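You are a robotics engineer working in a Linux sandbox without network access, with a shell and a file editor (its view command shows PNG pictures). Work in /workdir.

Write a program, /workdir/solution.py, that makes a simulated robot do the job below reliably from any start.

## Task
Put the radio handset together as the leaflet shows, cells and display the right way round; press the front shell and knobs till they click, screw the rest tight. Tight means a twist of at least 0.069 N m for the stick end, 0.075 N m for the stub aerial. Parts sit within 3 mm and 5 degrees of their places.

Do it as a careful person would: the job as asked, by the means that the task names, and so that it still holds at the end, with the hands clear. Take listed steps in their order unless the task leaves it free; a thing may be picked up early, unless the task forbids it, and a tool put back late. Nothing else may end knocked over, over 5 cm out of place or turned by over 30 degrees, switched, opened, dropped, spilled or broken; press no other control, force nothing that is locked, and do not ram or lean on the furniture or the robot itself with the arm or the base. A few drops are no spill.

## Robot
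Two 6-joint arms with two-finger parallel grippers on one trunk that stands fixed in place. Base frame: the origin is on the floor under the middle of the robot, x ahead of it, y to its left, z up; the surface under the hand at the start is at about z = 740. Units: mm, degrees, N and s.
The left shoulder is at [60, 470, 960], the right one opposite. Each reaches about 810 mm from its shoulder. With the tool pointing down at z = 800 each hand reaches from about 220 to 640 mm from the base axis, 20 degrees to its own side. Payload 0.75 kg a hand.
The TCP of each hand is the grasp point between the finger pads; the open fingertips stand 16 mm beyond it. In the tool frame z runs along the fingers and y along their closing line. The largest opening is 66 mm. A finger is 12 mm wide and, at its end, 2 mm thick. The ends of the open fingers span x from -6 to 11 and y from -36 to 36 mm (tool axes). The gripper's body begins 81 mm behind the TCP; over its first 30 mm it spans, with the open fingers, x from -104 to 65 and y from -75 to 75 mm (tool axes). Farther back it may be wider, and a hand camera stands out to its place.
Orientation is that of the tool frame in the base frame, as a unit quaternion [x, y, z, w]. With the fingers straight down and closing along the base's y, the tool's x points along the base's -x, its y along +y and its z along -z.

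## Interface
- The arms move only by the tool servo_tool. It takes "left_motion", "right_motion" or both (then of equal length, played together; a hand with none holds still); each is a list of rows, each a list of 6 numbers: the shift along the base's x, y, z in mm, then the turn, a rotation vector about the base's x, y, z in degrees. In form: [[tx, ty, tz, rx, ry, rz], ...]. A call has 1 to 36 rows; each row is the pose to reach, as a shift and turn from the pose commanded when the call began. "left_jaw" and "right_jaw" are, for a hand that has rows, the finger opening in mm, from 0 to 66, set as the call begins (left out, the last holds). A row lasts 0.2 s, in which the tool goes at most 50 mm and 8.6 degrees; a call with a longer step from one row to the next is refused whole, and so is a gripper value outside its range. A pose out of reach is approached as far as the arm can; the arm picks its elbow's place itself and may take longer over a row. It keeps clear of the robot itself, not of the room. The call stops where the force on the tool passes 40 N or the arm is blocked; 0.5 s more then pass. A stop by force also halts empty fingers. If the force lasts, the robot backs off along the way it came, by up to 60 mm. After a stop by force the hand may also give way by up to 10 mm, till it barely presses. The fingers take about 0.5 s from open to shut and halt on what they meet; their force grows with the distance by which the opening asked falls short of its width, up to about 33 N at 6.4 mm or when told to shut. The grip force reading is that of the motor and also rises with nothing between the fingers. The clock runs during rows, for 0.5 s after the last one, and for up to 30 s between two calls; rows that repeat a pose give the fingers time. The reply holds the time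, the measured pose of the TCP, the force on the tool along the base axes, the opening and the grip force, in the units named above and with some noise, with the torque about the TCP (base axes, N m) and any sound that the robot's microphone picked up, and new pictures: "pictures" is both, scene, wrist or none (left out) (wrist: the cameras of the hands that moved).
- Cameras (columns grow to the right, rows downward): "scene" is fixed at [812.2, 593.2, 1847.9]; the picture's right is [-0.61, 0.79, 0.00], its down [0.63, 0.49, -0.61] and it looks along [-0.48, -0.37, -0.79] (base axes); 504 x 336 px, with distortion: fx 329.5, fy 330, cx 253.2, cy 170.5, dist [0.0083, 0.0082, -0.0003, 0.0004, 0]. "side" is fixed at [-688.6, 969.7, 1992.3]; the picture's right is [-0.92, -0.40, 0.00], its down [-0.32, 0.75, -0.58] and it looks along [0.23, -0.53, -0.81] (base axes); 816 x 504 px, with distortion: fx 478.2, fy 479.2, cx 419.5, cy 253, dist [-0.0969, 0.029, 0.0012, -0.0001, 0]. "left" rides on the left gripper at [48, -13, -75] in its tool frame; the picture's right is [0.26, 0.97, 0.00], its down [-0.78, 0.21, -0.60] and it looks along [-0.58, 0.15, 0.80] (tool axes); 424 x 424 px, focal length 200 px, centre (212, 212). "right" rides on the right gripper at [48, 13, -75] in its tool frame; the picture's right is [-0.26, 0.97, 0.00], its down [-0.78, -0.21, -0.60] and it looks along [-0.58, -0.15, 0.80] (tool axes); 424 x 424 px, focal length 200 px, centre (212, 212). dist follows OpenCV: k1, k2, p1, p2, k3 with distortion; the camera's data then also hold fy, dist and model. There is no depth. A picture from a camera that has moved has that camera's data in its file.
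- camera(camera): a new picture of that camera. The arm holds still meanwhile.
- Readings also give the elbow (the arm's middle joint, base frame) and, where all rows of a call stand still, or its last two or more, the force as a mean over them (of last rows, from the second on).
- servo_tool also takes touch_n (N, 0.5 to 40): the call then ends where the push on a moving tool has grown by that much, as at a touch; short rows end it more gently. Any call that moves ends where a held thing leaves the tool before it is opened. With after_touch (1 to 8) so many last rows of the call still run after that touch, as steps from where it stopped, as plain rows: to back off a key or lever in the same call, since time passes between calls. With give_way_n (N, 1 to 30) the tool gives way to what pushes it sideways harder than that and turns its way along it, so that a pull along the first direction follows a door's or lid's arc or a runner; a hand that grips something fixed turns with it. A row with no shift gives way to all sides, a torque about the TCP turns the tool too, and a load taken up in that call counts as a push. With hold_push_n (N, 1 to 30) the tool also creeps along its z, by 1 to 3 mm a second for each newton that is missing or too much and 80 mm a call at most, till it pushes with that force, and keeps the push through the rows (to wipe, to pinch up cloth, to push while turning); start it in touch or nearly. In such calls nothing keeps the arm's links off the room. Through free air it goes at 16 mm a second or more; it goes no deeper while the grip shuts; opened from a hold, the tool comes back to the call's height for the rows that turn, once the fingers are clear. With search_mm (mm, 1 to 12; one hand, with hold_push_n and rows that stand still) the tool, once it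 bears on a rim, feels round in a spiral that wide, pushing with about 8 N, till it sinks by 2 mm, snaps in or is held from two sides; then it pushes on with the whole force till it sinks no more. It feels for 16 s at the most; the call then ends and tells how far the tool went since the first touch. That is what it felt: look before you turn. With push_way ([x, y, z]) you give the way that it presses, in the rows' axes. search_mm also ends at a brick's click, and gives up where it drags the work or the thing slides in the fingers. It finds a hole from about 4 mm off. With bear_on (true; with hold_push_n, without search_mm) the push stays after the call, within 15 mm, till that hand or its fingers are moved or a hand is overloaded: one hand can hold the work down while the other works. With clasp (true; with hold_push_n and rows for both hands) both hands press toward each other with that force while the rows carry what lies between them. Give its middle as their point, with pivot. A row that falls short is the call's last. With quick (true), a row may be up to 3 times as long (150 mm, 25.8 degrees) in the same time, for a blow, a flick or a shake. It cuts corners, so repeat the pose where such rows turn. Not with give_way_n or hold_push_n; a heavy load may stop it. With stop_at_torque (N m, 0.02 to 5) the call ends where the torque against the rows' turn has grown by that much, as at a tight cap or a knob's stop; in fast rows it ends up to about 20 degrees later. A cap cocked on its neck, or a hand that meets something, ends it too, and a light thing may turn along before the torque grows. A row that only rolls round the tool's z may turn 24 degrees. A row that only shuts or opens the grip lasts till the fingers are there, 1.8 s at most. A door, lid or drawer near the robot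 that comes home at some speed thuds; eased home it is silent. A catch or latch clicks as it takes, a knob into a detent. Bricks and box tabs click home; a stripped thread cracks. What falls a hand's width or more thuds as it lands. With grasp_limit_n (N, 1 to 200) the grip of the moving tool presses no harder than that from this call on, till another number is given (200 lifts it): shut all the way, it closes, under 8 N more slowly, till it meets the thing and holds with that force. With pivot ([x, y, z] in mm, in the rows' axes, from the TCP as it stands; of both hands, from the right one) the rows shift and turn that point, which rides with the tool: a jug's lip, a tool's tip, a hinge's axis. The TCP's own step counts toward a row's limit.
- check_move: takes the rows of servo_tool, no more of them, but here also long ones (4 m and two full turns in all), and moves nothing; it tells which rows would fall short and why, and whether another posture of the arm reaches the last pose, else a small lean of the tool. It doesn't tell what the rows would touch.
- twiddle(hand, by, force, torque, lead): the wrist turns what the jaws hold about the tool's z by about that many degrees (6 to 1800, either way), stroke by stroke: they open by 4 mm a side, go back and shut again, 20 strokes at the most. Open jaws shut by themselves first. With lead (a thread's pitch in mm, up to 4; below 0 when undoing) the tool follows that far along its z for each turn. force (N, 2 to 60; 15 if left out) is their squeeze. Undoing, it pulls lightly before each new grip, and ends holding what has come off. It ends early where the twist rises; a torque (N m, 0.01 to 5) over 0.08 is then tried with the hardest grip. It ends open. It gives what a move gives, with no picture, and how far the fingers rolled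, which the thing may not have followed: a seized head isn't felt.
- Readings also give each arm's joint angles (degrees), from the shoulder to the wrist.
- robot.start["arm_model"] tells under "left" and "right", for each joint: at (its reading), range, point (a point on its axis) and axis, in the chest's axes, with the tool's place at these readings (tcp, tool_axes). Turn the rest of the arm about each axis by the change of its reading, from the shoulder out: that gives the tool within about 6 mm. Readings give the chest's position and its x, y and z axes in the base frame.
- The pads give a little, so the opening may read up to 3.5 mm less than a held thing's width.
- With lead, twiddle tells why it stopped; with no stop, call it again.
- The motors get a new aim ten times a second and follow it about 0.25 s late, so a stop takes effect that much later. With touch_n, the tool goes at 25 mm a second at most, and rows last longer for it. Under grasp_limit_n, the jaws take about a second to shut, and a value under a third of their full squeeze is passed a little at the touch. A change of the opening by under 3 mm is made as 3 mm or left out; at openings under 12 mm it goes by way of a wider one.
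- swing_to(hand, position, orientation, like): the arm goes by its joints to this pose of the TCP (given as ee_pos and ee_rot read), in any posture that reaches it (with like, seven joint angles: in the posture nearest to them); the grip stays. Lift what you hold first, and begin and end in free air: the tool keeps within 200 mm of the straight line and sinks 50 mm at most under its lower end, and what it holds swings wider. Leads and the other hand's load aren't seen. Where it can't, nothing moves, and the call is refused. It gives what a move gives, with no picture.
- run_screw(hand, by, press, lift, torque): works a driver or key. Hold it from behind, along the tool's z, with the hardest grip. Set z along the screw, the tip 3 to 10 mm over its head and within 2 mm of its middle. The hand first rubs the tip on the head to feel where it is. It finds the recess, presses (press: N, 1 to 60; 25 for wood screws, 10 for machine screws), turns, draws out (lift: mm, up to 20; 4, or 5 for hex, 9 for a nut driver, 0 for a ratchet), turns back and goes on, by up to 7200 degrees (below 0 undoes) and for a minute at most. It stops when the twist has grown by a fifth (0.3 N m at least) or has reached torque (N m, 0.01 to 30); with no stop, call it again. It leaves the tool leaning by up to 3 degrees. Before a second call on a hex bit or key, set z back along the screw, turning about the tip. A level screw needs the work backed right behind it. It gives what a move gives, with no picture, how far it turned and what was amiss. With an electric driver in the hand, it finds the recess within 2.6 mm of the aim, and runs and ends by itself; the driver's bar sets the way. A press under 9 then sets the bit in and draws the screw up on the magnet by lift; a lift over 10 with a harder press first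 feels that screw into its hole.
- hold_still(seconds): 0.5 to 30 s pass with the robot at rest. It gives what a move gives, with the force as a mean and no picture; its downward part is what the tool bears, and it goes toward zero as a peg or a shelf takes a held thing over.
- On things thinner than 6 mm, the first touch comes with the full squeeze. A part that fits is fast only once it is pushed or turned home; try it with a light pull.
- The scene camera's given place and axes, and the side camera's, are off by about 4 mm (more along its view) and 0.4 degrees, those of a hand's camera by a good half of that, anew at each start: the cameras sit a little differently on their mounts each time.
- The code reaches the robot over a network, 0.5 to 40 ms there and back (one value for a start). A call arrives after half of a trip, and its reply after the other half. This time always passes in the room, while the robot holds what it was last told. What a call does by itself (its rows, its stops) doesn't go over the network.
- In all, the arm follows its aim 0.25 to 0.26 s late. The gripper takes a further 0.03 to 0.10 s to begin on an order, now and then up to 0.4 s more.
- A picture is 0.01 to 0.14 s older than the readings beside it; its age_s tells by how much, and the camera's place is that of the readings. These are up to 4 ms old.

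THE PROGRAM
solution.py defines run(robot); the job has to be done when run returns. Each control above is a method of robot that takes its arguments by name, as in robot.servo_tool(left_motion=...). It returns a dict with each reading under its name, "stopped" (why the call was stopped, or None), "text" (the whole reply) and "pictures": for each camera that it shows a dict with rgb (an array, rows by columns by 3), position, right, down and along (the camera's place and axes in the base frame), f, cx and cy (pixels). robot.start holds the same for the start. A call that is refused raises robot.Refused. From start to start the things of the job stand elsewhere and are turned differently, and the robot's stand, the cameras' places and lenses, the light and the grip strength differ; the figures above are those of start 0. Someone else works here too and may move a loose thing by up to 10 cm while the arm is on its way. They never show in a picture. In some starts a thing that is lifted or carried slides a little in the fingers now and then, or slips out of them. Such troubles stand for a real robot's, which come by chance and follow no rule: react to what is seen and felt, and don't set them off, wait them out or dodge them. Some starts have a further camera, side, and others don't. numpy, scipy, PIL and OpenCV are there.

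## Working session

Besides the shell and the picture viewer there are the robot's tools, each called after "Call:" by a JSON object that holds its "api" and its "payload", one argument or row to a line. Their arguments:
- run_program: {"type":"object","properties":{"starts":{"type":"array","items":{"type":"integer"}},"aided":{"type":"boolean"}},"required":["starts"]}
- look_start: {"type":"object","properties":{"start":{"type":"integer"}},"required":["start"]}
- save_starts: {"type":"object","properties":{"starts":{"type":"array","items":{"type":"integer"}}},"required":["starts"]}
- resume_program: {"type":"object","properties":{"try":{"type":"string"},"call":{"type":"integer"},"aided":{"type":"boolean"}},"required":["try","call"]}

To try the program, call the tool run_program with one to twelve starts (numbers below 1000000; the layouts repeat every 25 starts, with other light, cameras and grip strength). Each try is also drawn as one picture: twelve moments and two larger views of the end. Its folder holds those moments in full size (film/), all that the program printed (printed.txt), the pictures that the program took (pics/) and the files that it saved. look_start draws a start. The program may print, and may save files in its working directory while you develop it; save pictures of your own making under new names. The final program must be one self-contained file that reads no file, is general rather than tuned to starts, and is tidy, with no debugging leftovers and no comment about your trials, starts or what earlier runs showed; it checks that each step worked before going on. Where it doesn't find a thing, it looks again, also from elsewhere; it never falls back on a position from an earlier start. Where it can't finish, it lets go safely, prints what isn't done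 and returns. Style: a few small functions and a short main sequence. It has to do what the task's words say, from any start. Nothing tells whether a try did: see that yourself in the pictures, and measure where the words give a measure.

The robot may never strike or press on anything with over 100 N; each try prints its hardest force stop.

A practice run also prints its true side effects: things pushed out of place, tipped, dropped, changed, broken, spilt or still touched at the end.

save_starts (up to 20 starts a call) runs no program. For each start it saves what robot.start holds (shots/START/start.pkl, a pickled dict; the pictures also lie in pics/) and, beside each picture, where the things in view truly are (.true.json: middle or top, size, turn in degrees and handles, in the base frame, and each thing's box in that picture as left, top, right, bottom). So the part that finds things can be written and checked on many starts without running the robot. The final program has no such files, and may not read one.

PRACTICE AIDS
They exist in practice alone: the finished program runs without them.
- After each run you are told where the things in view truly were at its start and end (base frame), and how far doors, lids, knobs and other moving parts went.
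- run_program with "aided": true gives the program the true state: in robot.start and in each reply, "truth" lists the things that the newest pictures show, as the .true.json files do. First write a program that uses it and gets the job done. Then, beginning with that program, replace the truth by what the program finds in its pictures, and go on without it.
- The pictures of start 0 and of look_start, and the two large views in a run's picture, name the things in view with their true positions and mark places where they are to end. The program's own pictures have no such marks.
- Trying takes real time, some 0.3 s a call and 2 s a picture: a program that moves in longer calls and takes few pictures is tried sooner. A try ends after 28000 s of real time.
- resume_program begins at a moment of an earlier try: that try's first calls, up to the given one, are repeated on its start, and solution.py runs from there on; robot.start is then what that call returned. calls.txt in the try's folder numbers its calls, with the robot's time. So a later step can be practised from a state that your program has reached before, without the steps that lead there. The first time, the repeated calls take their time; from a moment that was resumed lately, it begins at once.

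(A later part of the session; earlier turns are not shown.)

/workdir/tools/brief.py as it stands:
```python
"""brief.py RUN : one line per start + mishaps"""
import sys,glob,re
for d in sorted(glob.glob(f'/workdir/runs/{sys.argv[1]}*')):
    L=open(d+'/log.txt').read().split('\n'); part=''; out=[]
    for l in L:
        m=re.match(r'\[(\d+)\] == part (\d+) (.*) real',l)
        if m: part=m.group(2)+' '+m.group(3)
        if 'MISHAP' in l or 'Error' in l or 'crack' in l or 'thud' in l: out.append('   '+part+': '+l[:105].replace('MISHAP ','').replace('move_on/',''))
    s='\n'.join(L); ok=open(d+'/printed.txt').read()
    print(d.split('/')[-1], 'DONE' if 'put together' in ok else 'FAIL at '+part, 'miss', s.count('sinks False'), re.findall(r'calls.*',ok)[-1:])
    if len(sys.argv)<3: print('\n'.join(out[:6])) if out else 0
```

```bash
cd /workdir; cp -r src v/src037; python tools/brief.py 037; grep -E "plan |part 11" runs/037_start458/log.txt | awk '/== part 11/{f=1} f' | grep -v "== part" | sed 's/  */ /g' | cut -c1-140 | sed -n '1,3p;22,30p'; grep -c "press" runs/037_start452/log.txt; grep -E "press|snap" runs/037_start452/log.txt | sed 's/  */ /g' | cut -c1-100 | head -24
```

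```text
037_start452 DONE miss 1 ['calls 883 real 2198s cpu 69s']
037_start457 DONE miss 0 ['calls 911 real 2228s cpu 67s']
037_start458 FAIL at 11 red gimbal miss 1 ['calls 846 real 2014s cpu 78s']
   2 cell: [123] insert/travel stopped in row 6 (left hand): the held thing left the tool; the comman
   11 red gimbal: [490] put_down/travel stopped in row 30 (right hand): the held thing left the tool; the co
037_start461 DONE miss 1 ['calls 960 real 2379s cpu 70s']
   2 cell: [123] insert/check_seat it is not in its seat
037_start463 DONE miss 4 ['calls 1031 real 2411s cpu 77s']
   12 blue gimbal: [437] approach/track it is not where it was
037_start464 DONE miss 0 ['calls 954 real 2257s cpu 72s']
   2 cell: [114] insert/travel stopped in row 4 (left hand): the held thing left the tool; the comman
   13 front shell: [499] lift stopped in row 5 (left hand): the held thing left the tool; the commanded pose 
037_start467 DONE miss 0 ['calls 913 real 2275s cpu 71s']
   15 knob: [541] approach/track it is not where it was
037_start468 DONE miss 3 ['calls 969 real 2315s cpu 74s']
   13 front shell: [460] take_hold the fingers are 0.0 mm apart
037_start470 DONE miss 0 ['calls 959 real 2290s cpu 67s']
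   12 blue gimbal: [429] approach/track it is not where it was
037_start471 DONE miss 2 ['calls 886 real 2277s cpu 66s']
037_start472 DONE miss 1 ['calls 980 real 2284s cpu 73s']
   2 cell: [133] insert/check_seat it is not in its seat
   13 front shell: [496] approach/track it is not where it was
037_start474 DONE miss 3 ['calls 1039 real 2454s cpu 78s']
   1 radio module: [131] approach/track it is not where it was
   13 front shell: [529] insert/travel stopped in row 6 (left hand): the held thing left the tool; the comman
[422] plan right cost 34.2 final False w 50.0 open 60.0 tilt 22/30 from [ 612.9 -204. 752.9] tilt 19 to [424.4 -80.8 754. ] tilt 0
[437] plan right cost 32.9 final False w 50.0 open 60.0 tilt 0/0 from [426.5 -80.8 754. ] tilt 0 to [464.4 -80.8 754. ] tilt 0
[451] plan right cost 31.7 final False w 50.0 open 60.0 tilt 0/0 from [465.4 -80.4 754. ] tilt 0 to [424.4 -80.8 754. ] tilt 0
[727] plan right cost 33.1 final False w 50.0 open 60.0 tilt 0/0 from [424.7 -82. 754. ] tilt 0 to [464.4 -80.8 754. ] tilt 0
[745] plan right cost 31.9 final False w 50.0 open 60.0 tilt 0/0 from [464.9 -80.6 754. ] tilt 0 to [424.4 -80.8 754. ] tilt 0
[758] plan right cost 33.1 final False w 50.0 open 60.0 tilt 0/0 from [423.8 -80.6 754. ] tilt 0 to [464.4 -80.8 754. ] tilt 0
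[771] plan right cost 31.9 final False w 50.0 open 60.0 tilt 0/0 from [465. -80.3 754. ] tilt 0 to [424.4 -80.8 754. ] tilt 0
[785] plan right cost 33.1 final False w 50.0 open 60.0 tilt 0/0 from [424. -81. 754.] tilt 0 to [464.4 -80.8 754. ] tilt 0
[799] plan right cost 31.9 final False w 50.0 open 60.0 tilt 0/0 from [465.1 -79.3 754. ] tilt 0 to [424.4 -80.8 754. ] tilt 0
[812] plan right cost 33.1 final False w 50.0 open 60.0 tilt 0/0 from [425.6 -81.1 754. ] tilt 0 to [464.4 -80.8 754. ] tilt 0
[826] plan right cost 31.9 final False w 50.0 open 60.0 tilt 0/0 from [464.3 -80.8 754. ] tilt 0 to [424.4 -80.8 754. ] tilt 0
44
[438] move ['press_home'] [-0.5 0.8 -1. -0.2 0.1 0.4] F [0.2, -0.5, 1.3] w 0.0
[439] move ['press_home'] [ 0.8 1.3 2.5 0.2 -0.3 0.5] F [-2.6, -0.3, 17.0] w 0.0
[440] press 5 [0.6 1.3 0.7] [408.6 593.3 807.3] [0.8, 1.0, 17.2]
[441] press 10 [0.4 1.1 0.5] [408.4 593.1 807.3] [2.1, 0.1, 17.9]
[442] press 15 [0.2 0.8 0.5] [408.2 592.8 807.3] [2.7, 0.8, 20.6]
[443] SOUND heard snap
[443] press 20 [-0.1 0.9 -0.3] [407.9 592.9 806.5] [1.8, 1.6, 22.0]
[445] move ['press_home'] [-0. -0.6 -0.1 0. -0.1 0.2] F [-0.4, -0.1, -4.2] w 0.0
[446] move ['press_home'] [-0.4 0.1 -0.4 0.1 0. 0. ] F [1.1, 0.3, -3.0] w 0.0
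[501] move ['press_home'] [ 1.3 -0.2 0.5 -0.1 -0.1 -0.1] F [-0.1, -1.2, 1.8] w 0.0
[502] move ['press_home'] [ 1.1 0. 0.2 -0.1 -0.1 0.2] F [1.1, -0.2, -2.4] w 0.0
[503] move ['press_home'] [ 1.5 0.1 2.4 0.1 -0.7 0.2] F [-1.7, 0.3, 8.5] w 0.0
[504] press 5 [0.4 0.1 0.6] [430.8 548.5 807.4] [0.4, -0.6, 9.3]
[505] press 10 [-0.8 -0.2 0.3] [429.5 548.1 807.2] [-0.5, -0.6, 13.3]
[506] press 15 [-0.7 0. 0.4] [429.7 548.4 807.1] [0.8, 0.8, 18.0]
[507] SOUND heard snap
[507] press 20 [-1.1 -0.1 -0.4] [429.3 548.2 806.1] [0.4, -0.6, 19.4]
[509] move ['press_home'] [ 0.3 -0. -0.3 -0.1 0. 0.1] F [-0.1, -0.3, -2.3] w 0.0
[510] move ['press_home'] [ 0.5 0.3 -0.1 0.1 -0. -0.1] F [-0.5, 0.2, -3.8] w 0.0
[557] move ['press_home'] [ 1.4 0.1 -0.1 0.1 -0.1 0. ] F [-0.8, -0.1, 0.8] w 0.0
[558] move ['press_home'] [ 1.3 0.2 -0.3 0. -0.1 0.2] F [3.3, 1.0, -1.9] w 0.0
[559] move ['press_home'] [ 0.3 0.1 0.5 -0. -0.1 -0.2] F [2.8, 1.2, -1.8] w 0.0
[560] move ['press_home'] [ 0.9 -0.3 1.9 0.1 -0.2 -0.3] F [-1.0, 1.3, 11.7] w 0.0
[561] press 5 [ 0.6 -0.1 0.3] [387.6 549.2 807. ] [0.6, 0.2, 12.7]
```

```bash
cd /workdir; wc -l src/*.py; cat src/h_planning.py
```

```text
  202 src/a_geometry.py
  143 src/b_models.py
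  157 src/c_vision.py
   40 src/d_calibration.py
  195 src/e_arm.py
  204 src/f_finding.py
  150 src/g_bench.py
  173 src/h_planning.py
  261 src/i_watching.py
  325 src/j_handling.py
 1850 total
# ---------------------------------------------------------------- planning

Grips = collections.namedtuple('Grips', 'poses widths openings fine sort costs')
Leg = collections.namedtuple('Leg', 'cost arm grip width opening target final')
STEEPEST, TURN_COST, STOPOVER_COST = 66, 10, 20


def tilt(tools):
    return np.degrees(np.arccos(np.clip(-tools[..., 2, 2], -1, 1)))


def tool_at(points, azimuth, lean=0, roll=0):
    """A tool that points down, leaning so that it reaches out along the azimuth."""
    return pose(points) @ about(Z, azimuth) @ about(Y, 180 - lean) @ about(Z, roll)


def azimuth(vectors):
    return np.degrees(np.arctan2(vectors[..., 1], vectors[..., 0]))


def some(grips, which):
    return Grips(*(values[which] for values in grips))


def all_grips(part):
    """Tool poses in the part's frame. Grips of one sort differ only in ways that do not matter once it is lifted."""
    rows = np.array([(*point, *turn, width, index, k * (len(hold) < ROUND), lean, depth, gap)
                     for index, hold in enumerate(part.kind.holds) for k, (point, turn, width) in enumerate(hold)
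                     for lean, depth, gap in itertools.product(range(-180, 180, 5), (4, 2), (5, 3))])
    widths, index, side, lean, depth, gap = rows[:, 6:].T
    across = np.where((part.fixing == SCREW) & (lean == 0), 0.5, PAD_MIDDLE)
    poses = pose(rows[:, :3], rows[:, 3:6]) @ about(Y, 180 - lean) @ pose(np.c_[-across, 0 * lean, depth - FINGERTIP])
    upward = (levelled(part.kind, part.frame) @ poses)[:, 2, :2]
    sort = np.unique(np.c_[index, side, (30 * upward).round()], axis=0, return_inverse=True)[1].ravel()
    costs = np.where(abs(upward[:, 1]) < 0.45, (4 - depth) / 4 + (5 - gap) / 2 + index / 4, np.inf)
    return Grips(poses, widths, widths + 2 * gap, index == 0, sort, costs)


def awkwardness(arm, tools):
    """The cost of a tool pose and of the way up from it."""
    strain = np.maximum(arm.strain(tools), arm.strain(raised(tools, 25)))
    return np.where(tilt(tools) < STEEPEST, strain + (tilt(tools) / 25) ** 2, np.inf)


def usable_grips(arm, part, relief):
    """The cheapest grip of each sort with which the arm can take the part where it lies; mishaps shuffle them."""
    def self_contact(grips):
        points = apply(grips.poses, finger_points(grips.openings))
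        return np.interp([part.kind.shape.distance(each).min() for each in points], (0.5, 2), (3, 0), np.inf)

    grips = all_grips(part)
    grips.costs[:] += np.random.default_rng(part.mishaps).random(grips.sort.max() + 1)[grips.sort] * part.mishaps
    for cost in (lambda grips: awkwardness(arm, part.frame @ grips.poses),
                 lambda grips: relief.crowding(part.frame @ grips.poses, grips.openings), self_contact):
        grips.costs[:] += cost(grips)
        grips = some(grips, np.argsort(grips.costs)[:(grips.costs < np.inf).sum()])
    return some(grips, np.unique(grips.sort, return_index=True)[1])


def cheapest_leg(arm, grips, targets, costs, relief, final, prospect=None):
    """targets and costs have a row for each grip. What is dear to compute is computed only where it can matter."""
    tools = targets @ grips.poses[:, None]
    costs = costs + grips.costs[:, None] + awkwardness(arm, tools)
    best = Leg(np.inf, *[None] * 6)
    for chunk in np.array_split(np.argsort(costs, axis=None)[:4000], 20):
        g, t = np.unravel_index(chunk, costs.shape)
        if len(chunk) == 0 or costs[g[0], t[0]] >= best.cost:
            break
        totals = costs[g, t] + relief.crowding(tools[g, t], grips.openings[g]) + (prospect(g, t) if prospect else 0)
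        g, t = g[totals.argmin()], t[totals.argmin()]
        if totals.min() < best.cost:
            best = Leg(totals.min(), arm, grips.poses[g], grips.widths[g], grips.openings[g], targets[g, t], final)
    return best


def seating(bench, part, arm, grips, relief):
    seats = alike_poses(part.kind, bench.shell.frame @ part.seat)
    tilts = tilt(alike_poses(part.kind, part.seat) @ grips.poses[:, None])
    camera_outside = dot((seats @ grips.poses[:, None])[..., :3, 0], seats[0, :3, 3] - bench.shell.frame[:3, 3]) / 60
    costs = np.where(grips.fine[:, None] & (tilts < (1 if part.kind in ON_STUDS else 31 if part.kind is FRONT else 16)), tilts / 5, np.inf)
    costs += np.maximum(0, camera_outside + 0.5)
    return cheapest_leg(arm, grips, np.broadcast_to(seats, costs.shape + (4, 4)), costs, relief, True)


def stopover(bench, part, arm, grips, relief, turn, short):
    """A leg to a free spot, on which the part may be turned by a quarter about the fingers' closing line.

    It is let go short of level by so many halves of the angle at which it would topple, and falls the rest.
    """
    kind, level = part.kind, levelled(part.kind, part.frame)
    lean = short * min(20, np.degrees(np.arctan2(min(kind.size[:2]), np.ptp(kind.shape.corners[:, 2]))) / 2)
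    lines = (level @ grips.poses)[:, :3, 1]
    square = about(Z, 90 - azimuth(lines)) @ level
    useful = part.uprightness(about(Y, turn) @ square) >= part.uprightness(level) + abs(turn) / 180 - 0.1
    useful &= tilt(about(Y, turn - lean) @ square @ grips.poses) < STEEPEST
    grips, square = some(grips, useful), square[useful]
    x, y, _ = bench.mat[:3, 3]
    spots = np.array(list(itertools.product(np.arange(x - 170, x + 70, 20), np.arange(y - 200, y + 440, 20), [0])))
    rest = about(Y, turn) @ about(Z, 90 - azimuth(lines[:1])) @ level
    radius = norm((apply(rest, kind.shape.corners) - middle_of(kind, rest)[:, None])[..., :2]).max(initial=0)
    spots = spots[(relief.room[cells(spots)] > radius + 4) & (norm((spots - shoulder(arm.side))[:, :2]) < 720)]
    spots, yaws = np.repeat(spots, 12, 0), np.tile(np.arange(0, 360, 30), len(spots))
    places = pose(spots + np.outer(ground(bench.floors(kind), spots), Z), np.outer(yaws, Z))
    released, rests = (centred(kind, about(Y, angle) @ square, 0) for angle in (turn - lean, turn))
    released, rests = (raised(frames, -lowest(kind, frames)) for frames in (released, rests))
    standing = (part.uprightness(rests) > 0.9)[:, None]
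    costs = (TURN_COST if turn else STOPOVER_COST + 6 * abs(short)) + np.maximum(0, 2 - (relief.room[cells(spots)] - radius) / 15)
    costs = costs + np.maximum(0, norm((spots - shoulder(bench.left.side))[:, :2]) - 540) / np.where(standing, 12, 50)
    costs += (spots[:, 0] < x - 150) + 3 * (norm((spots - middle_of(kind, part.frame))[:, :2]) < 30) * (turn == 0)

    def prospect(g, t):
        return turning_cost(bench, kind, places[t] @ rests[g], relief) * (abs(rests[g, 2, 2]) < 0.5) * ~standing[g, 0]

    return cheapest_leg(arm, grips, places @ released[:, None], costs, relief, False, prospect)


def turning_cost(bench, kind, frames, relief):
    """How hard it will be to stand a part up that lies in each of the frames."""
    tools = np.array([tool_at(middle_of(kind, frames) + 2 * Z, azimuth(-frames[:, :3, 2]), lean, roll)
                      for lean, roll in ((36, 0), (42, 180))]) @ pose((-PAD_MIDDLE, 0, 2 - FINGERTIP))
    costs = np.minimum(*(arm.strain(tools) for arm in bench.arms))
    costs += np.maximum(0, 15 - relief.gap(apply(tools, BODY_POINTS[::3]))) / 3
    return np.minimum(10, costs.min(0))


def work_site(bench, arm, grips, relief):
    """A leg that takes the back shell to free table where the arm can work on it pointing straight down.

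    It keeps away from tall things, which may stand on a wider foot.
    """
    x, y, _ = bench.mat[:3, 3]
    places = np.array(list(itertools.product(np.arange(x - 120, x + 100, 10), np.arange(y + 400, y + 640, 10),
                                             [TABLE_TOP], [0], [0], range(0, 360, 15))))
    sites = pose(places[:, :3], places[:, 3:])
    footprint = np.array(list(itertools.product(np.linspace(-70, 70, 15), np.linspace(-90, 90, 19), [0])) + [(95, 0, 0)])
    under = cells(apply(sites, footprint))
    room, near_tall = relief.room[under].min(-1), (grown(bench.backdrop, 32)[under] > TABLE_TOP + 50).any(-1)
    seats = apply(sites, np.array([part.seat[:3, 3] for part in bench.parts]))
    radii = norm((seats - shoulder(arm.side))[..., :2])
    costs = np.where(room > 6, 60 / (room + 1), np.inf) + (np.maximum(0, abs(radii - 370).max(-1) - 90) / 40) ** 2
    costs += np.maximum(0, x - 130 - seats[..., 0].min(-1)) / 20 + 15 * near_tall
    best = np.argsort(costs)[:600]
    return cheapest_leg(arm, grips, np.broadcast_to(sites[best], (len(grips.poses), 600, 4, 4)), costs[best], relief, True)


def possible_legs(bench, part, relief, tight):
    """The cheapest legs of several kinds; tight is the relief among which the part is taken."""
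    grips = usable_grips(bench.left, part, tight)
    if part is bench.shell:
        return [work_site(bench, bench.left, grips, relief)]
    legs = [seating(bench, part, bench.left, grips, relief)]
    if legs[0].cost > STOPOVER_COST:
        for arm, grips in ((bench.left, grips), (bench.right, usable_grips(bench.right, part, tight))):
            for turn, short, least in ((90, 1, TURN_COST), (-90, -1, TURN_COST), (0, 0, STOPOVER_COST),
                                       (0, 1, STOPOVER_COST + 8), (0, -1, STOPOVER_COST + 8)):
                if len(grips.poses) and min(leg.cost for leg in legs) > least:
                    legs.append(stopover(bench, part, arm, grips, relief, turn, short))
    return legs


def plan(bench, part):
    """The cheapest next leg of the part's way to its seat."""
    if part.kind.repeats == ROUND and abs(part.frame[2, 2]) < 0.9:
        part.frame = part.frame @ about(Z, azimuth(part.frame[2]))
    relief = Relief(bench, part)
    for shrink in (0, 3, 6):
        leg = min(possible_legs(bench, part, relief, Relief(bench, part, shrink)), key=lambda leg: leg.cost)
        if leg.cost < np.inf:
            return leg
    bench.doubted.append(middle_of(part.kind, part.frame))
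    raise Mishap('no way to take it')
```

```bash
cd /workdir; cat src/j_handling.py
```

```text
# ---------------------------------------------------------------- handling parts

STROKE, STEPS_PER_PART = 245, 30
TWIST_MARGIN = 0.08  # N m, for the wrist's friction and the noise of its reading


def load_points(part, held):
    """Points on the held part, which may droop in the fingers."""
    points = apply(held, np.vstack([part.kind.shape.corners, part.kind.shape.patches[0][::4]]))
    return points + np.outer(norm(points[:, :2]), 0.15 * Z)


def backed_off(tool, distance):
    """The tool moved upward in the plane of its pads."""
    return shifted(tool, distance * unit(Z - tool[2, 1] * tool[:3, 1]))


def hover(bench, arm, tool):
    """Goes to the lowest pose over the given one from which the wide-open gripper is clear of everything."""
    relief, poses = Relief(bench), raised(tool, np.arange(30, 150, 10))
    gaps = relief.gap(apply(poses, np.vstack([finger_points(WIDE_OPEN), BODY_POINTS])), 3)
    travel(bench, arm, arm.within_reach(poses[np.argmax(gaps > 8)]), relief, opening=WIDE_OPEN)
    arm.find_aim()


def approach(bench, part):
    """Plans the part's next leg and hovers over it, until a look from there bears the plan out."""
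    for _ in range(3):
        leg, before = plan(bench, part), part.frame
        hover(bench, leg.arm, part.frame @ leg.grip)
        part.frame = track(bench, part, leg.arm.look())
        if same_place(part.kind, before, part.frame, 6, 10):
            return leg
    raise Mishap('it does not stay in one place')


def depth_of(part, tool):
    """How far the fingertips reach down past the part's top."""
    return apply(part.frame, part.kind.shape.corners)[:, 2].max() - apply(tool, FINGERTIP * Z[None])[0, 2]


def straddle(part, leg):
    """Brings the open fingers down on either side of the part."""
    arm, tool = leg.arm, part.frame @ leg.grip
    above = backed_off(tool, np.clip(depth_of(part, tool), 5, 15) + 5)
    arm.grip(leg.opening)
    arm.move(above)
    arm.settle(above, 1.8)
    arm.move(tool, pace=5)
    arm.settle(tool, 1.5)


def check_grip(leg):
    if not max(1, leg.width - 4) < leg.arm.opening < leg.width + 1.5:
        raise Mishap(f'the fingers are {leg.arm.opening} mm apart')


def take_hold(part, leg):
    """Shuts the fingers, which centres the part between them."""
    arm = leg.arm
    arm.grip(0)
    miss = step_between(leg.grip, inv(part.frame) @ arm.tool)[:3]
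    arm.held = inv(shifted(leg.grip, miss - leg.grip[:3, 1] * dot(miss, leg.grip[:3, 1])))
    arm.taken_at = arm.tool
    check_grip(leg)


def lift(arm, height):
    """Rises in short steps until the arm has taken up the load, so that it cannot wedge it sideways."""
    start = arm.tool
    for _ in range(10):
        risen = arm.height_over(start)
        if risen > 5:
            return arm.move(backed_off(start, height), pace=5)
        arm.move(backed_off(start, risen + 7), pace=3, learn=0.2 if risen else 0)
    raise Mishap('it does not come up')


def carry(bench, part, arm, tool):
    travel(bench, arm, tool, Relief(bench, part), load_points(part, arm.held))


def withdraw(arm):
    arm.move(backed_off(arm.tool, 15), pace=5, learn=0)
    arm.move(arm.within_reach(raised(arm.tool, 20)))


def let_go(arm, opening):
    arm.grip(min(opening, WIDE_OPEN))
    arm.held = None
    withdraw(arm)


def put_down(bench, part, leg):
    """Sets the part down on a free spot."""
    arm, tool = leg.arm, leg.target @ inv(leg.arm.held)
    carry(bench, part, arm, raised(tool, 15))
    check_grip(leg)
    arm.move(raised(tool, -0.5), pace=3)
    part.frame = set_down(part.kind, levelled(part.kind, arm.tool @ arm.held), bench.floors(part.kind))
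    part.seated = leg.final
    let_go(arm, leg.opening)
    if part is bench.shell:
        seek_handset(bench)


def touch_stud(arm, home, entry):
    """Brings the held part down on its stud beside the hole, and tells how much sooner than expected they meet."""
    beside = raised(home @ pose(5 * Y), entry)
    arm.move(raised(beside, 7), pace=4)
    arm.settle(raised(beside, 7), 1.2)
    for height in np.arange(2, -9, -2.5):
        before = arm.height_over(beside)
        arm.move(raised(beside, height), pace=2, learn=0)
        if (excess := arm.height_over(beside)) > max(before - 1, height + 1.5):
            arm.move(raised(beside, excess + 5), pace=3, learn=0)
            return excess
    raise Mishap('the stud is not there')


def aim_at_seat(bench, part, arm, gripped):
    """Looks at the held part and its seat, and gives the tool's pose with the part seated.

    How far the part is from the camera shows poorly. A stud is short, so there it is found by touch.
    """
    view = arm.look()
    arm.held = track_in_hand(part, view, gripped)
    if part.kind is not FRONT:
        track_handset(bench, view, [(part.kind.shape, view.tool @ arm.held)])
    if part.kind in ON_STUDS:
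        excess = touch_stud(arm, bench.seat_of(part) @ inv(arm.held), part.entry)
        sight = (arm.held - arm.mount())[:3, 3] * (1, 0, 1)
        arm.held = shifted(arm.held, excess * sight / sight[2])
    return bench.seat_of(part) @ inv(arm.held)


def sinks_in(part, arm, home):
    """Lowers the held part into the mouth of its seat and on to the bottom; on a pocket's rim it feels for the way."""
    on_stud = part.kind in ON_STUDS
    arm.move(raised(home, part.entry + 3), pace=4)
    arm.settle(raised(home, part.entry + 3), 0.7)
    arm.move(raised(home, part.entry - 4.5), pace=2, learn=0)
    if arm.height_over(home) > part.entry - (2 if on_stud else 2.5) and (on_stud or not arm.feel_round(3)):
        return False
    if arm.height_over(home) > 1.5 or on_stud:
        arm.move(raised(arm.tool, -arm.height_over(home) - 1 - 1.5 * on_stud), pace=3, learn=0)
    return abs(arm.height_over(home)) < (1.7 if on_stud else 5.5)


def insert(bench, part, leg):
    """Puts the held part into its seat and leaves it there."""
    arm, gripped = leg.arm, leg.arm.held
    part.leg, arm.clicked = leg, False
    carry(bench, part, arm, raised(bench.seat_of(part) @ inv(arm.held), part.entry + 16))
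    for _ in range(6):
        check_grip(leg)
        home = aim_at_seat(bench, part, arm, gripped)
        if sinks_in(part, arm, home):
            part.frame, part.seated = bench.seat_of(part), True
            let_go(arm, leg.opening)
            return check_seat(bench, part)
        lift(arm, part.entry + 20 - arm.height_over(home))
        arm.find_aim()
    raise Mishap('it does not go into its seat')


def look_at_seat(bench, part):
    """A view of the handset from over the part's seat."""
    hover(bench, part.leg.arm, raised(bench.seat_of(part) @ part.leg.grip, 25))
    view = part.leg.arm.look()
    track_handset(bench, view, [])
    return view


def check_seat(bench, part):
    view = look_at_seat(bench, part)
    if not part.fast and shows_seated(bench, part, view) < 1:
        part.seated = False
        raise Mishap('it is not in its seat')


def press_home(part, leg):
    """Pushes on the part's top with shut fingers, harder and harder, until it clicks."""
    arm, tool = leg.arm, part.frame @ leg.grip
    tool = raised(tool, depth_of(part, tool))
    arm.grip(0)
    arm.move(raised(tool, 6))
    arm.settle(raised(tool, 6), 1.2)
    arm.move(raised(tool, -1.5), pace=2, learn=0)
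    for force in (5, 10, 15, 20, 25, 30, 35, 42):
        with contextlib.suppress(Mishap):
            arm.bear_down(raised(tool, arm.height_over(tool) - 0.5), force)
        if arm.clicked:
            break
    arm.relax()
    withdraw(arm)
    if not arm.clicked:
        raise Mishap('it does not click')


def tighten(arm, torque):
    """Turns on in small steps, and tells whether the twist reaches the torque."""
    for _ in range(12):
        arm.roll(arm.rolled + 2.5)
        if arm.twist > torque:
            return True
    return False


def screw_home(part, leg):
    """Turns the part stroke by stroke under a light push, until the twist is well over what it needs."""
    arm = leg.arm
    straddle(part, leg)
    start = arm.tool @ about(Z, -arm.rolled - STROKE / 2)
    for _ in range(12):
        arm.relax()
        arm.grip(leg.opening)
        arm.roll(-STROKE / 2)
        arm.settle(shifted(start, (arm.tool - start)[:3, 3] * (1, 1, 0)), 2)
        take_hold(part, leg)
        arm.bear_down(arm.tool, 6)
        try:
            arm.roll(STROKE / 2, stop_at_torque=0.06)
        except Mishap:
            if tighten(arm, part.torque + TWIST_MARGIN):
                arm.relax()
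                return let_go(arm, leg.opening)
    raise Mishap('it does not get tight')


def fasten(bench, part):
    """Presses or screws home a part that sits loose on its seat, with the hand upright."""
    if tilt(part.frame @ part.leg.grip) > 3:
        part.leg = plan(bench, part)
    hover(bench, part.leg.arm, part.frame @ part.leg.grip)
    (press_home if part.fixing == PRESS else screw_home)(part, part.leg)
    part.frame, part.fast = raised(part.frame, -part.travel), True
    check_seat(bench, part)


def move_on(bench, part):
    """Takes a loose part over one leg of its way to its seat."""
    if part.frame is None:
        raise Mishap('it is not in sight')
    if part.kind is STICK_END:
        check_hole(bench, part)
    if part.kind is FRONT and (leg := plan(bench, part)).final:
        part.leg = leg
        look_at_seat(bench, part)
    leg = approach(bench, part)
    straddle(part, leg)
    take_hold(part, leg)
    lift(leg.arm, 20)
    check_grip(leg)
    (insert if leg.final and part is not bench.shell else put_down)(bench, part, leg)


# ---------------------------------------------------------------- the job

def free_hands(bench, part):
    """Lets go of the part, after taking it back to where it came from if it is off the ground."""
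    for arm in bench.arms:
        if arm.held is not None:
            if arm.opening > 1 and not part.seated and norm(step_between(arm.tool, arm.taken_at)[:3]) > 5:
                carry(bench, part, arm, raised(arm.taken_at, 15))
                arm.move(arm.taken_at, pace=3)
            if not part.seated:
                part.frame = arm.tool @ arm.held
            arm.relax()
            let_go(arm, arm.opening + 8)
        elif arm.tool[2, 3] < MAT_TOP + 80:
            withdraw(arm)


def recover(bench, part):
    """After a mishap, frees the hands and finds the handset and the part again."""
    free_hands(bench, part)
    seek_handset(bench)
    if part is not bench.shell:
        (check_seat if part.seated else seek)(bench, part)
    part.in_doubt = False


def is_done(part):
    return part.seated and (part.fast or part.fixing == SET)


def at_hand(part):
    return part.frame is None or min(norm((part.frame[:3, 3] - shoulder(side))[:2]) for side in SIGNS) < 700


def work_on(bench, parts, until):
    """Works on the first of the parts that has not got so far until all have, starting afresh after each mishap."""
    while part := next((part for part in parts if part.in_doubt or not until(part)), None):
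        part.steps += 1
        if part.steps > STEPS_PER_PART:
            with contextlib.suppress(Mishap):
                free_hands(bench, part)
            raise Mishap(f'gave up on the {part.kind.name}')
        try:
            (recover if part.in_doubt else fasten if part.seated else move_on)(bench, part)
        except Mishap as mishap:
            print(f'{part.kind.name}: {mishap}'.split(';')[0])
            part.in_doubt, part.mishaps = True, part.mishaps + 1


def run(robot):
    bench = Bench(robot)
    inner = [part for part in bench.parts if part.fixing == SET]
    try:
        views = survey(bench)
        get_bearings(bench, views)
        take_stock(bench, views)
        mark_clutter(bench)
        work_on(bench, [bench.shell], until=is_done)
        work_on(bench, bench.parts, until=at_hand)
        work_on(bench, inner, until=is_done)
        look_over(bench, inner)
        work_on(bench, bench.parts, until=is_done)
        print('The handset is put together.')
    except Mishap as mishap:
        print(f'Stopped: {mishap}. Not done:', ', '.join(part.kind.name for part in bench.parts if not is_done(part)))
    for arm in bench.arms:
        with contextlib.suppress(Mishap):
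            park(bench, arm)
```

```bash
cd /workdir; cat src/g_bench.py; cat src/e_arm.py
```

```text
# ---------------------------------------------------------------- the bench

GRID_CORNER, GRID_SIZE = np.array([100, -760]), np.array([840, 1680])
MARGINS, MARGIN_COSTS = (0, 1.5, 3, 6, 12), np.array([np.inf, 10, 3, 1, 0.3])
FINGER_POINTS = np.vstack([FINGER.points[::2], FINGER.patches[0][::4], FINGER.corners])
BODY_POINTS = GRIPPER_BODY.patches[0][GRIPPER_BODY.patches[1][:, 2] > -0.5]
PARTS_AREA = np.array([(-196, -450), (210, 450)])
TRUNK = box(ANY, (372, 2000), (0, 838))
SET, PRESS, SCREW = range(3)
ON_STUDS = KNOB, STICK_END, AERIAL


class Part:
    """A part and its seat in the back shell's frame.

    From where it first meets the handset it slips in by entry, and is then pressed or screwed down by travel.
    """

    def __init__(self, kind, seat, entry, fixing=SET, travel=0, torque=None):
        self.kind, self.seat, self.entry = kind, seat, entry
        self.fixing, self.travel, self.torque = fixing, travel, torque
        self.frame, self.leg, self.steps, self.mishaps = None, None, 0, 0
        self.seated, self.fast, self.in_doubt = False, False, False

    def uprightness(self, frames):
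        """1 where the part is the same way up as in its seat, -1 where it is upside down."""
        return (frames[..., 2, :3] @ alike_poses(self.kind, self.seat)[:, 2, :3].T).max(-1)


def leaflet():
    """The parts in the order of assembly."""
    return ([Part(RADIO, pose((22, 0, FLOOR)), 7)]
            + [Part(CELL, pose((-45, y + 32.5, FLOOR + 9), 90 * X), 14) for y in (47, -47)]
            + [Part(DISPLAY, pose((-14, 0, FLOOR)), 9)]
            + [Part(kind, pose((54, y, FLOOR)), 10) for kind, y in zip(TOGGLES, (74, 50, -50, -74))]
            + [Part(POT, pose((54, y, FLOOR)), 10) for y in (22, -22)]
            + [Part(kind, pose((8, y, FLOOR)), 8) for kind, y in zip(GIMBALS, (52, -52))]
            + [Part(FRONT, pose((0, 0, 12)), 20, PRESS, 1)]
            + [Part(KNOB, pose((54, y, 36.5)), 6, PRESS, 1) for y in (22, -22)]
            + [Part(STICK_END, pose((8, y, 46.5)), 4.1, SCREW, 2.8, 0.069) for y in (52, -52)]
            + [Part(AERIAL, pose((86, 0, 27.3)), 4.5, SCREW, 3.2, 0.075)])


class Bench:
    """All that is known of the arms, the mat and the parts."""

    def __init__(self, robot):
        self.arms = self.right, self.left = Arm(robot, 'right'), Arm(robot, 'left')
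        self.right.other, self.left.other = self.left, self.right
        self.shell, self.parts = Part(BACK, UPRIGHT, 0), leaflet()
        self.mat, self.backdrop, self.surveys, self.doubted = None, None, 0, []
        self.clutter = np.zeros(GRID_SIZE, bool)

    def things(self, without=None):
        return [(part.kind.shape, part.frame) for part in [self.shell] + self.parts
                if part is not without and part.frame is not None]

    def outer_shell(self):
        return next((part for part in self.parts if part.kind is FRONT and part.seated), self.shell)

    def floors(self, kind):
        """What a kind of part may lie on, besides the table."""
        closed = self.outer_shell().kind is FRONT and kind in ON_STUDS
        return [(self.mat, MAT_SIZE)] + [(raised(self.outer_shell().frame, PLATE), FRONT.size[:2])] * closed

    def seat_of(self, part):
        """Where the part sits once it is put in, turned the way that its last leg brings it."""
        seat = raised(self.shell.frame @ part.seat, part.travel * (not part.fast))
        return nearest_alike(part.kind, seat, part.leg.target)

    def over_handset(self, point):
        return (abs(apply(inv(self.shell.frame), point[None])[0, :2] - (12, 0)) < (82, 90)).all()

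    def shift_handset(self, frame):
        for part in self.parts:
            if part.seated:
                part.frame = frame @ inv(self.shell.frame) @ part.frame
        self.shell.frame = frame


def cells(points):
    return tuple(np.clip((points[..., k] + 0.5 - GRID_CORNER[k]).astype(np.int32), 0, GRID_SIZE[k] - 1) for k in (0, 1))


def stamp(heights, solids, frame):
    for _, corners in solids:
        world = apply(frame, corners)
        outline = cv2.convexHull(np.stack(cells(world)[::-1], -1))
        x, y, width, height = cv2.boundingRect(outline)
        patch = heights[y:y + height, x:x + width]
        np.maximum(patch, cv2.fillConvexPoly(np.zeros_like(patch), outline - (x, y), world[:, 2].max()), out=patch)


def backdrop(bench, views):
    """The heights of the table, the mat and the clutter round it, which is wherever no view sees bare table."""
    layers = np.array([0, 15, 35, 60, 90, 130])
    corner = bench.mat[:2, 3] + (TABLE_EDGE + 10, -600)
    votes = Votes(views, corner, corner + (520, 1340), layers)
    clear = (votes.bare > 0.25) | (votes.counts == 0) & (layers >= 35)
    clutter = np.zeros(GRID_SIZE, np.float32)
    clutter[cells(votes.spots[:, :, 0])] = TABLE_TOP + np.where(clear, layers, 200).min(-1)
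    heights, known = np.full(GRID_SIZE, TABLE_TOP, np.float32), np.zeros(GRID_SIZE, np.float32)
    stamp(heights, [box(ANY, MAT_SIZE, (-1, 0))] + NEST + PINS, bench.mat)
    stamp(heights, [TRUNK], UPRIGHT)
    for shape, frame in bench.things():
        stamp(known, shape.solids, frame)
    explained = (grown(known, 16) > 0) | (grown(heights, 8) > TABLE_TOP)
    return np.maximum(heights, cv2.dilate(clutter * ~explained, np.ones((5, 5))))


def mark_clutter(bench):
    """Notes what stands round the parts' area, so that none of it is ever taken for a part."""
    bench.clutter = grown(bench.backdrop, 12) > TABLE_TOP
    rows, columns = cells(bench.mat[:2, 3] + PARTS_AREA)
    bench.clutter[slice(*rows), slice(*columns)] = False


def finger_points(openings):
    """Points on both fingers in the tool's frame, for each opening."""
    points = FINGER_POINTS + np.multiply.outer(openings, Y / 2)[..., None, :]
    return np.concatenate([points, points * (1, -1, 1)], -2)


class Relief:
    """The heights of everything but one part, on a grid of 1 mm; shrink lets the fingers brush past things."""

    def __init__(self, bench, without=None, shrink=0):
        heights = bench.backdrop.copy()
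        for shape, frame in bench.things(without):
            stamp(heights, shape.solids, frame)
        self.heights = -grown(-heights, shrink)
        self.grown = [grown(self.heights, margin) for margin in MARGINS]
        level = grown(self.heights, 1) == -grown(-self.heights, 1)
        level &= np.isin(self.heights, (TABLE_TOP, MAT_TOP))
        level[:cells(bench.mat[:3, 3] + X * TABLE_EDGE)[0]] = False
        self.room = cv2.distanceTransform(level.astype(np.uint8), cv2.DIST_L2, 5)

    def gap(self, points, margin=-1):
        """How far the lowest of the points lies above what is under or near it."""
        return (points[..., 2] - self.grown[margin][cells(points)]).min(-1)

    def crowding(self, tools, openings):
        """A cost for each tool pose that grows as things come near the gripper, and is infinite where it hits."""
        fingers, body = apply(tools, finger_points(openings)), self.gap(apply(tools, BODY_POINTS), 3)
        under = cells(fingers)
        gaps = np.stack([(fingers[..., 2] - heights[under]).min(-1) for heights in self.grown], -1)
        cost = np.where(gaps < 1, MARGIN_COSTS, 0).max(-1) + np.maximum(0, 2.5 - gaps[..., 0]) / 2
        return np.where(body < 2, np.inf, cost + 3 * np.maximum(0, 1 - body / 20) ** 2)


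# ---------------------------------------------------------------- arms

ROWS_PER_CALL, LONGEST_SPAN = 36, 590
STIFFNESS = np.array([0.75, 4.6, 5.0, 0.17, 0.65, 0.17])  # N m per degree
STILL = np.array([0.02, 0.02, 0.025, 0.06, 0.06, 0.15])


class Mishap(Exception):
    """A step did not go as planned."""


class Arm:
    """One arm. Its joints trail their aims by a lag that depends on the way they last moved."""

    def __init__(self, robot, name):
        self.robot, self.name, self.side, self.other = robot, name, 1 if name == 'right' else -1, None
        self.errors, self.white_balance = np.zeros(18), np.ones(3, np.float32)
        self.lag_rising = np.array([-0.18, 0.25, -0.1, -0.1, -0.3, -0.25])
        self.lag_falling = np.array([0.15, 2.55, 0.7, 0.17, 0.22, 0.15])
        self.held, self.taken_at, self.clicked, self.aim_known = None, None, False, False
        self.read(robot.start)
        self.aim = self.joints

    def read(self, reply):
        """Takes over a reply's readings; the tool's position refines the rounded joint angles."""
        joints = np.delete(reply[self.name + '_joint angles'], 2).astype(float)
        slopes = jacobian(self.side, joints)[:3]
        miss = reply[self.name + '_ee_pos'] - forward(self.side, joints)[:3, 3]
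        self.joints = joints + slopes.T @ np.linalg.solve(slopes @ slopes.T + 20 * np.eye(3), miss)
        self.opening = reply[self.name + '_gripper_width']
        self.twist = reply[self.name + '_wrist_torque'][2]
        self.clicked |= any(sound in str(reply.get('heard')) for sound in ('snap', 'click'))
        self.reply = reply

    def call(self, control, aim, **arguments):
        try:
            self.read(getattr(self.robot, control)(**arguments))
        except self.robot.Refused as refusal:
            raise Mishap(refusal) from refusal
        self.aim = aim
        if self.reply['stopped']:
            self.other.read(self.reply)
            self.other.lose_aim()
            self.lose_aim()
            raise Mishap(self.reply['stopped'])

    def base(self, errors):
        return pose(shoulder(self.side) + errors[..., 12:15], errors[..., 15:]) @ pose(-shoulder(self.side))

    def true_pose(self, joints, errors=None):
        errors = self.errors if errors is None else errors
        return self.base(errors) @ forward(self.side, joints + errors[..., :6])

    def mount(self, errors=None):
        return nudged(camera_mount(self.side), (self.errors if errors is None else errors)[..., 6:12])

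    @property
    def tool(self):
        return self.true_pose(self.joints)

    def height_over(self, tool):
        return self.tool[2, 3] - tool[2, 3]

    def joints_for(self, tool):
        return inverse(self.side, inv(self.base(self.errors)) @ tool) - self.errors[:6]

    def strain(self, tools):
        """A cost for each tool pose that grows toward a straight elbow and the joints' limits, and is infinite beyond."""
        waist, lift, elbow, twist, wrist, roll = np.moveaxis(self.joints_for(tools), -1, 0)
        margins = np.stack([100 - abs(waist), (69.5 - lift) * 2, lift + 45, elbow - 20, 140 - elbow, (125 - abs(twist)) / 2,
                            wrist - 14, 123 - wrist, (168 - abs(roll)) / 2])
        costs = (np.maximum(0, 1 - margins / 15) ** 2).sum(0) + (np.maximum(0, 42 - elbow) / 7) ** 2
        return np.where(margins.min(0) < 0, np.inf, costs)

    def within_reach(self, tool):
        """The pose, drawn toward the shoulder if it lies too far out."""
        wrist = tool[:3, 3] - tool[:3, 2] * HAND - shoulder(self.side)
        excess = norm(wrist[:2]) - np.sqrt(LONGEST_SPAN ** 2 - wrist[2] ** 2)
        return shifted(tool, -max(0, excess) * unit(wrist * (1, 1, 0)))

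    def in_steps(self, aims):
        """The joint aims, with more of them between those that lie too far apart for one row."""
        poses = forward(self.side, aims)
        steps, widest = step_between(poses[:-1], poses[1:]), 7 if np.ptp(aims[:, :5], axis=0).any() else 20
        counts = np.maximum(norm(steps[:, :3]) / 40, norm(steps[:, 3:]) / widest).astype(int) + 1
        finer = np.vstack([aims[0]] + [np.linspace(a, b, n + 1)[1:] for a, b, n in zip(aims, aims[1:], counts)])
        return finer if counts.max() == 1 else self.in_steps(finer)

    def send(self, aims, opening=None, **options):
        """Plays joint aims as rows."""
        aims = self.in_steps(np.vstack([self.aim, aims]))[1:]
        if opening is not None:
            options[self.name + '_jaw'] = float(opening)
        for chunk in np.array_split(aims, (len(aims) - 1) // ROWS_PER_CALL + 1):
            rows = step_between(forward(self.side, self.aim), forward(self.side, chunk))
            self.call('servo_tool', chunk[-1], **{self.name + '_motion': rows.tolist()}, **options)

    def lags(self, joints):
        """The lags of rising and of falling joints; the shoulder's grow with the reach."""
        sag = np.eye(6)[1] * (norm((forward(self.side, joints)[:3, 3] - shoulder(self.side))[:2]) / 450 - 1)
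        return self.lag_rising + 0.6 * sag, self.lag_falling + 1.9 * sag

    def follow(self, path, learn=0.2, **options):
        """Leads the joints along a path, taking up their play first and at each reversal."""
        path = np.vstack([self.joints, path])
        idle = np.ptp(path, axis=0) < STILL
        path[:, idle] = self.joints[idle]
        lag, way, aims = self.joints - self.aim, np.zeros(6), []
        for start, end in zip(path, path[1:]):
            way = np.where(abs(end - start) * len(path) > STILL, np.sign(end - start), way)
            lag = np.select([way > 0, way < 0], self.lags(end), lag)
            aims += [end - lag] if aims else [start - lag, end - lag]
        self.send(aims + aims[-1:], **options)
        if self.miss(self.true_pose(path[-1])) > 25:
            self.lose_aim()
            raise Mishap('the arm does not follow')
        miss = np.clip(self.joints - path[-1], -1, 1) * learn * self.aim_known
        self.lag_rising += miss * (way > 0)
        self.lag_falling += miss * (way < 0)

    def line(self, start, end, pace):
        """The joint angles along a straight line, pace mm apart."""
        step = step_between(start, end)
        count = int(max(norm(step[:3]), 5 * norm(step[3:])) / pace) + 1
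        return self.joints_for(nudged(start, np.linspace(0 * step, step, count + 1)[1:]))

    def move(self, target, pace=15, **options):
        self.follow(self.line(self.tool, target, pace), **options)

    def bear_down(self, target, force):
        """Aims past the target by as much as each joint gives under a vertical force, so that the push is straight."""
        joints = self.joints_for(target)
        way = -jacobian(self.side, joints)[2] * np.degrees(1) / 1000
        lag = np.where(way > 0.05, self.lag_rising, (self.lag_rising + self.lag_falling) / 2)
        aim = joints - lag + way * force / STIFFNESS
        self.send(np.linspace(self.aim, aim, 4)[[1, 2, 3, 3, 3]])

    def resting_aim(self):
        """The aim at which friction keeps every joint where it is, whatever the hand lets go of."""
        return self.joints - np.mean(self.lags(self.joints), 0)

    def lose_aim(self):
        self.aim, self.aim_known = self.resting_aim(), False

    def relax(self):
        self.send([self.resting_aim()] * 2)

    @property
    def rolled(self):
        return self.aim[5] * self.side

    def roll(self, angle, **options):
        """Turns the last joint alone; the angle grows the way that a screw goes in."""
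        self.send([np.r_[self.aim[:5], angle * self.side]], **options)

    def miss(self, target):
        return norm(step_between(self.tool @ pose(Z * FINGERTIP), target @ pose(Z * FINGERTIP)) * (1, 1, 0.5, 1, 1, 1))

    def settle(self, target, tolerance):
        lags = self.lag_rising.copy(), self.lag_falling.copy()
        for _ in range(6):
            if self.miss(target) < tolerance:
                return
            self.move(target)
        if self.miss(target) > tolerance + 3:
            self.lag_rising, self.lag_falling = lags
            raise Mishap('something is in the way')

    def feel_round(self, width):
        """Feels for an opening in a spiral, pushing down, and tells whether it found one."""
        before, lag = self.tool, self.joints - self.aim
        with contextlib.suppress(Mishap):
            self.send([self.aim] * 2, hold_push_n=5, search_mm=width, push_way=[0, 0, -1])
            self.aim, self.aim_known = self.joints - lag, False
        return self.height_over(before) < -2.5 or 'it sank' in str(self.reply['stopped'])

    def swing(self, target):
        """Goes through free air by the joints; this also sets the aim anew."""
        aim = self.joints_for(target) - (0, 1, 0.4, 0, 0, 0)
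        tool = forward(self.side, aim)
        self.call('swing_to', aim, hand=self.name, position=tool[:3, 3].tolist(), like=np.insert(aim, 2, 0).tolist(),
                  orientation=Rotation.from_matrix(tool[:3, :3]).as_quat().tolist())
        self.aim_known = True

    def find_aim(self):
        if not self.aim_known:
            self.swing(raised(self.tool, 5))

    def grip(self, opening):
        self.send([self.aim] * 4, opening)

    def look(self, shade=HAND_SHADE):
        return View(self, self.robot.camera(camera=self.name)['pictures'][self.name]['rgb'], shade)
```

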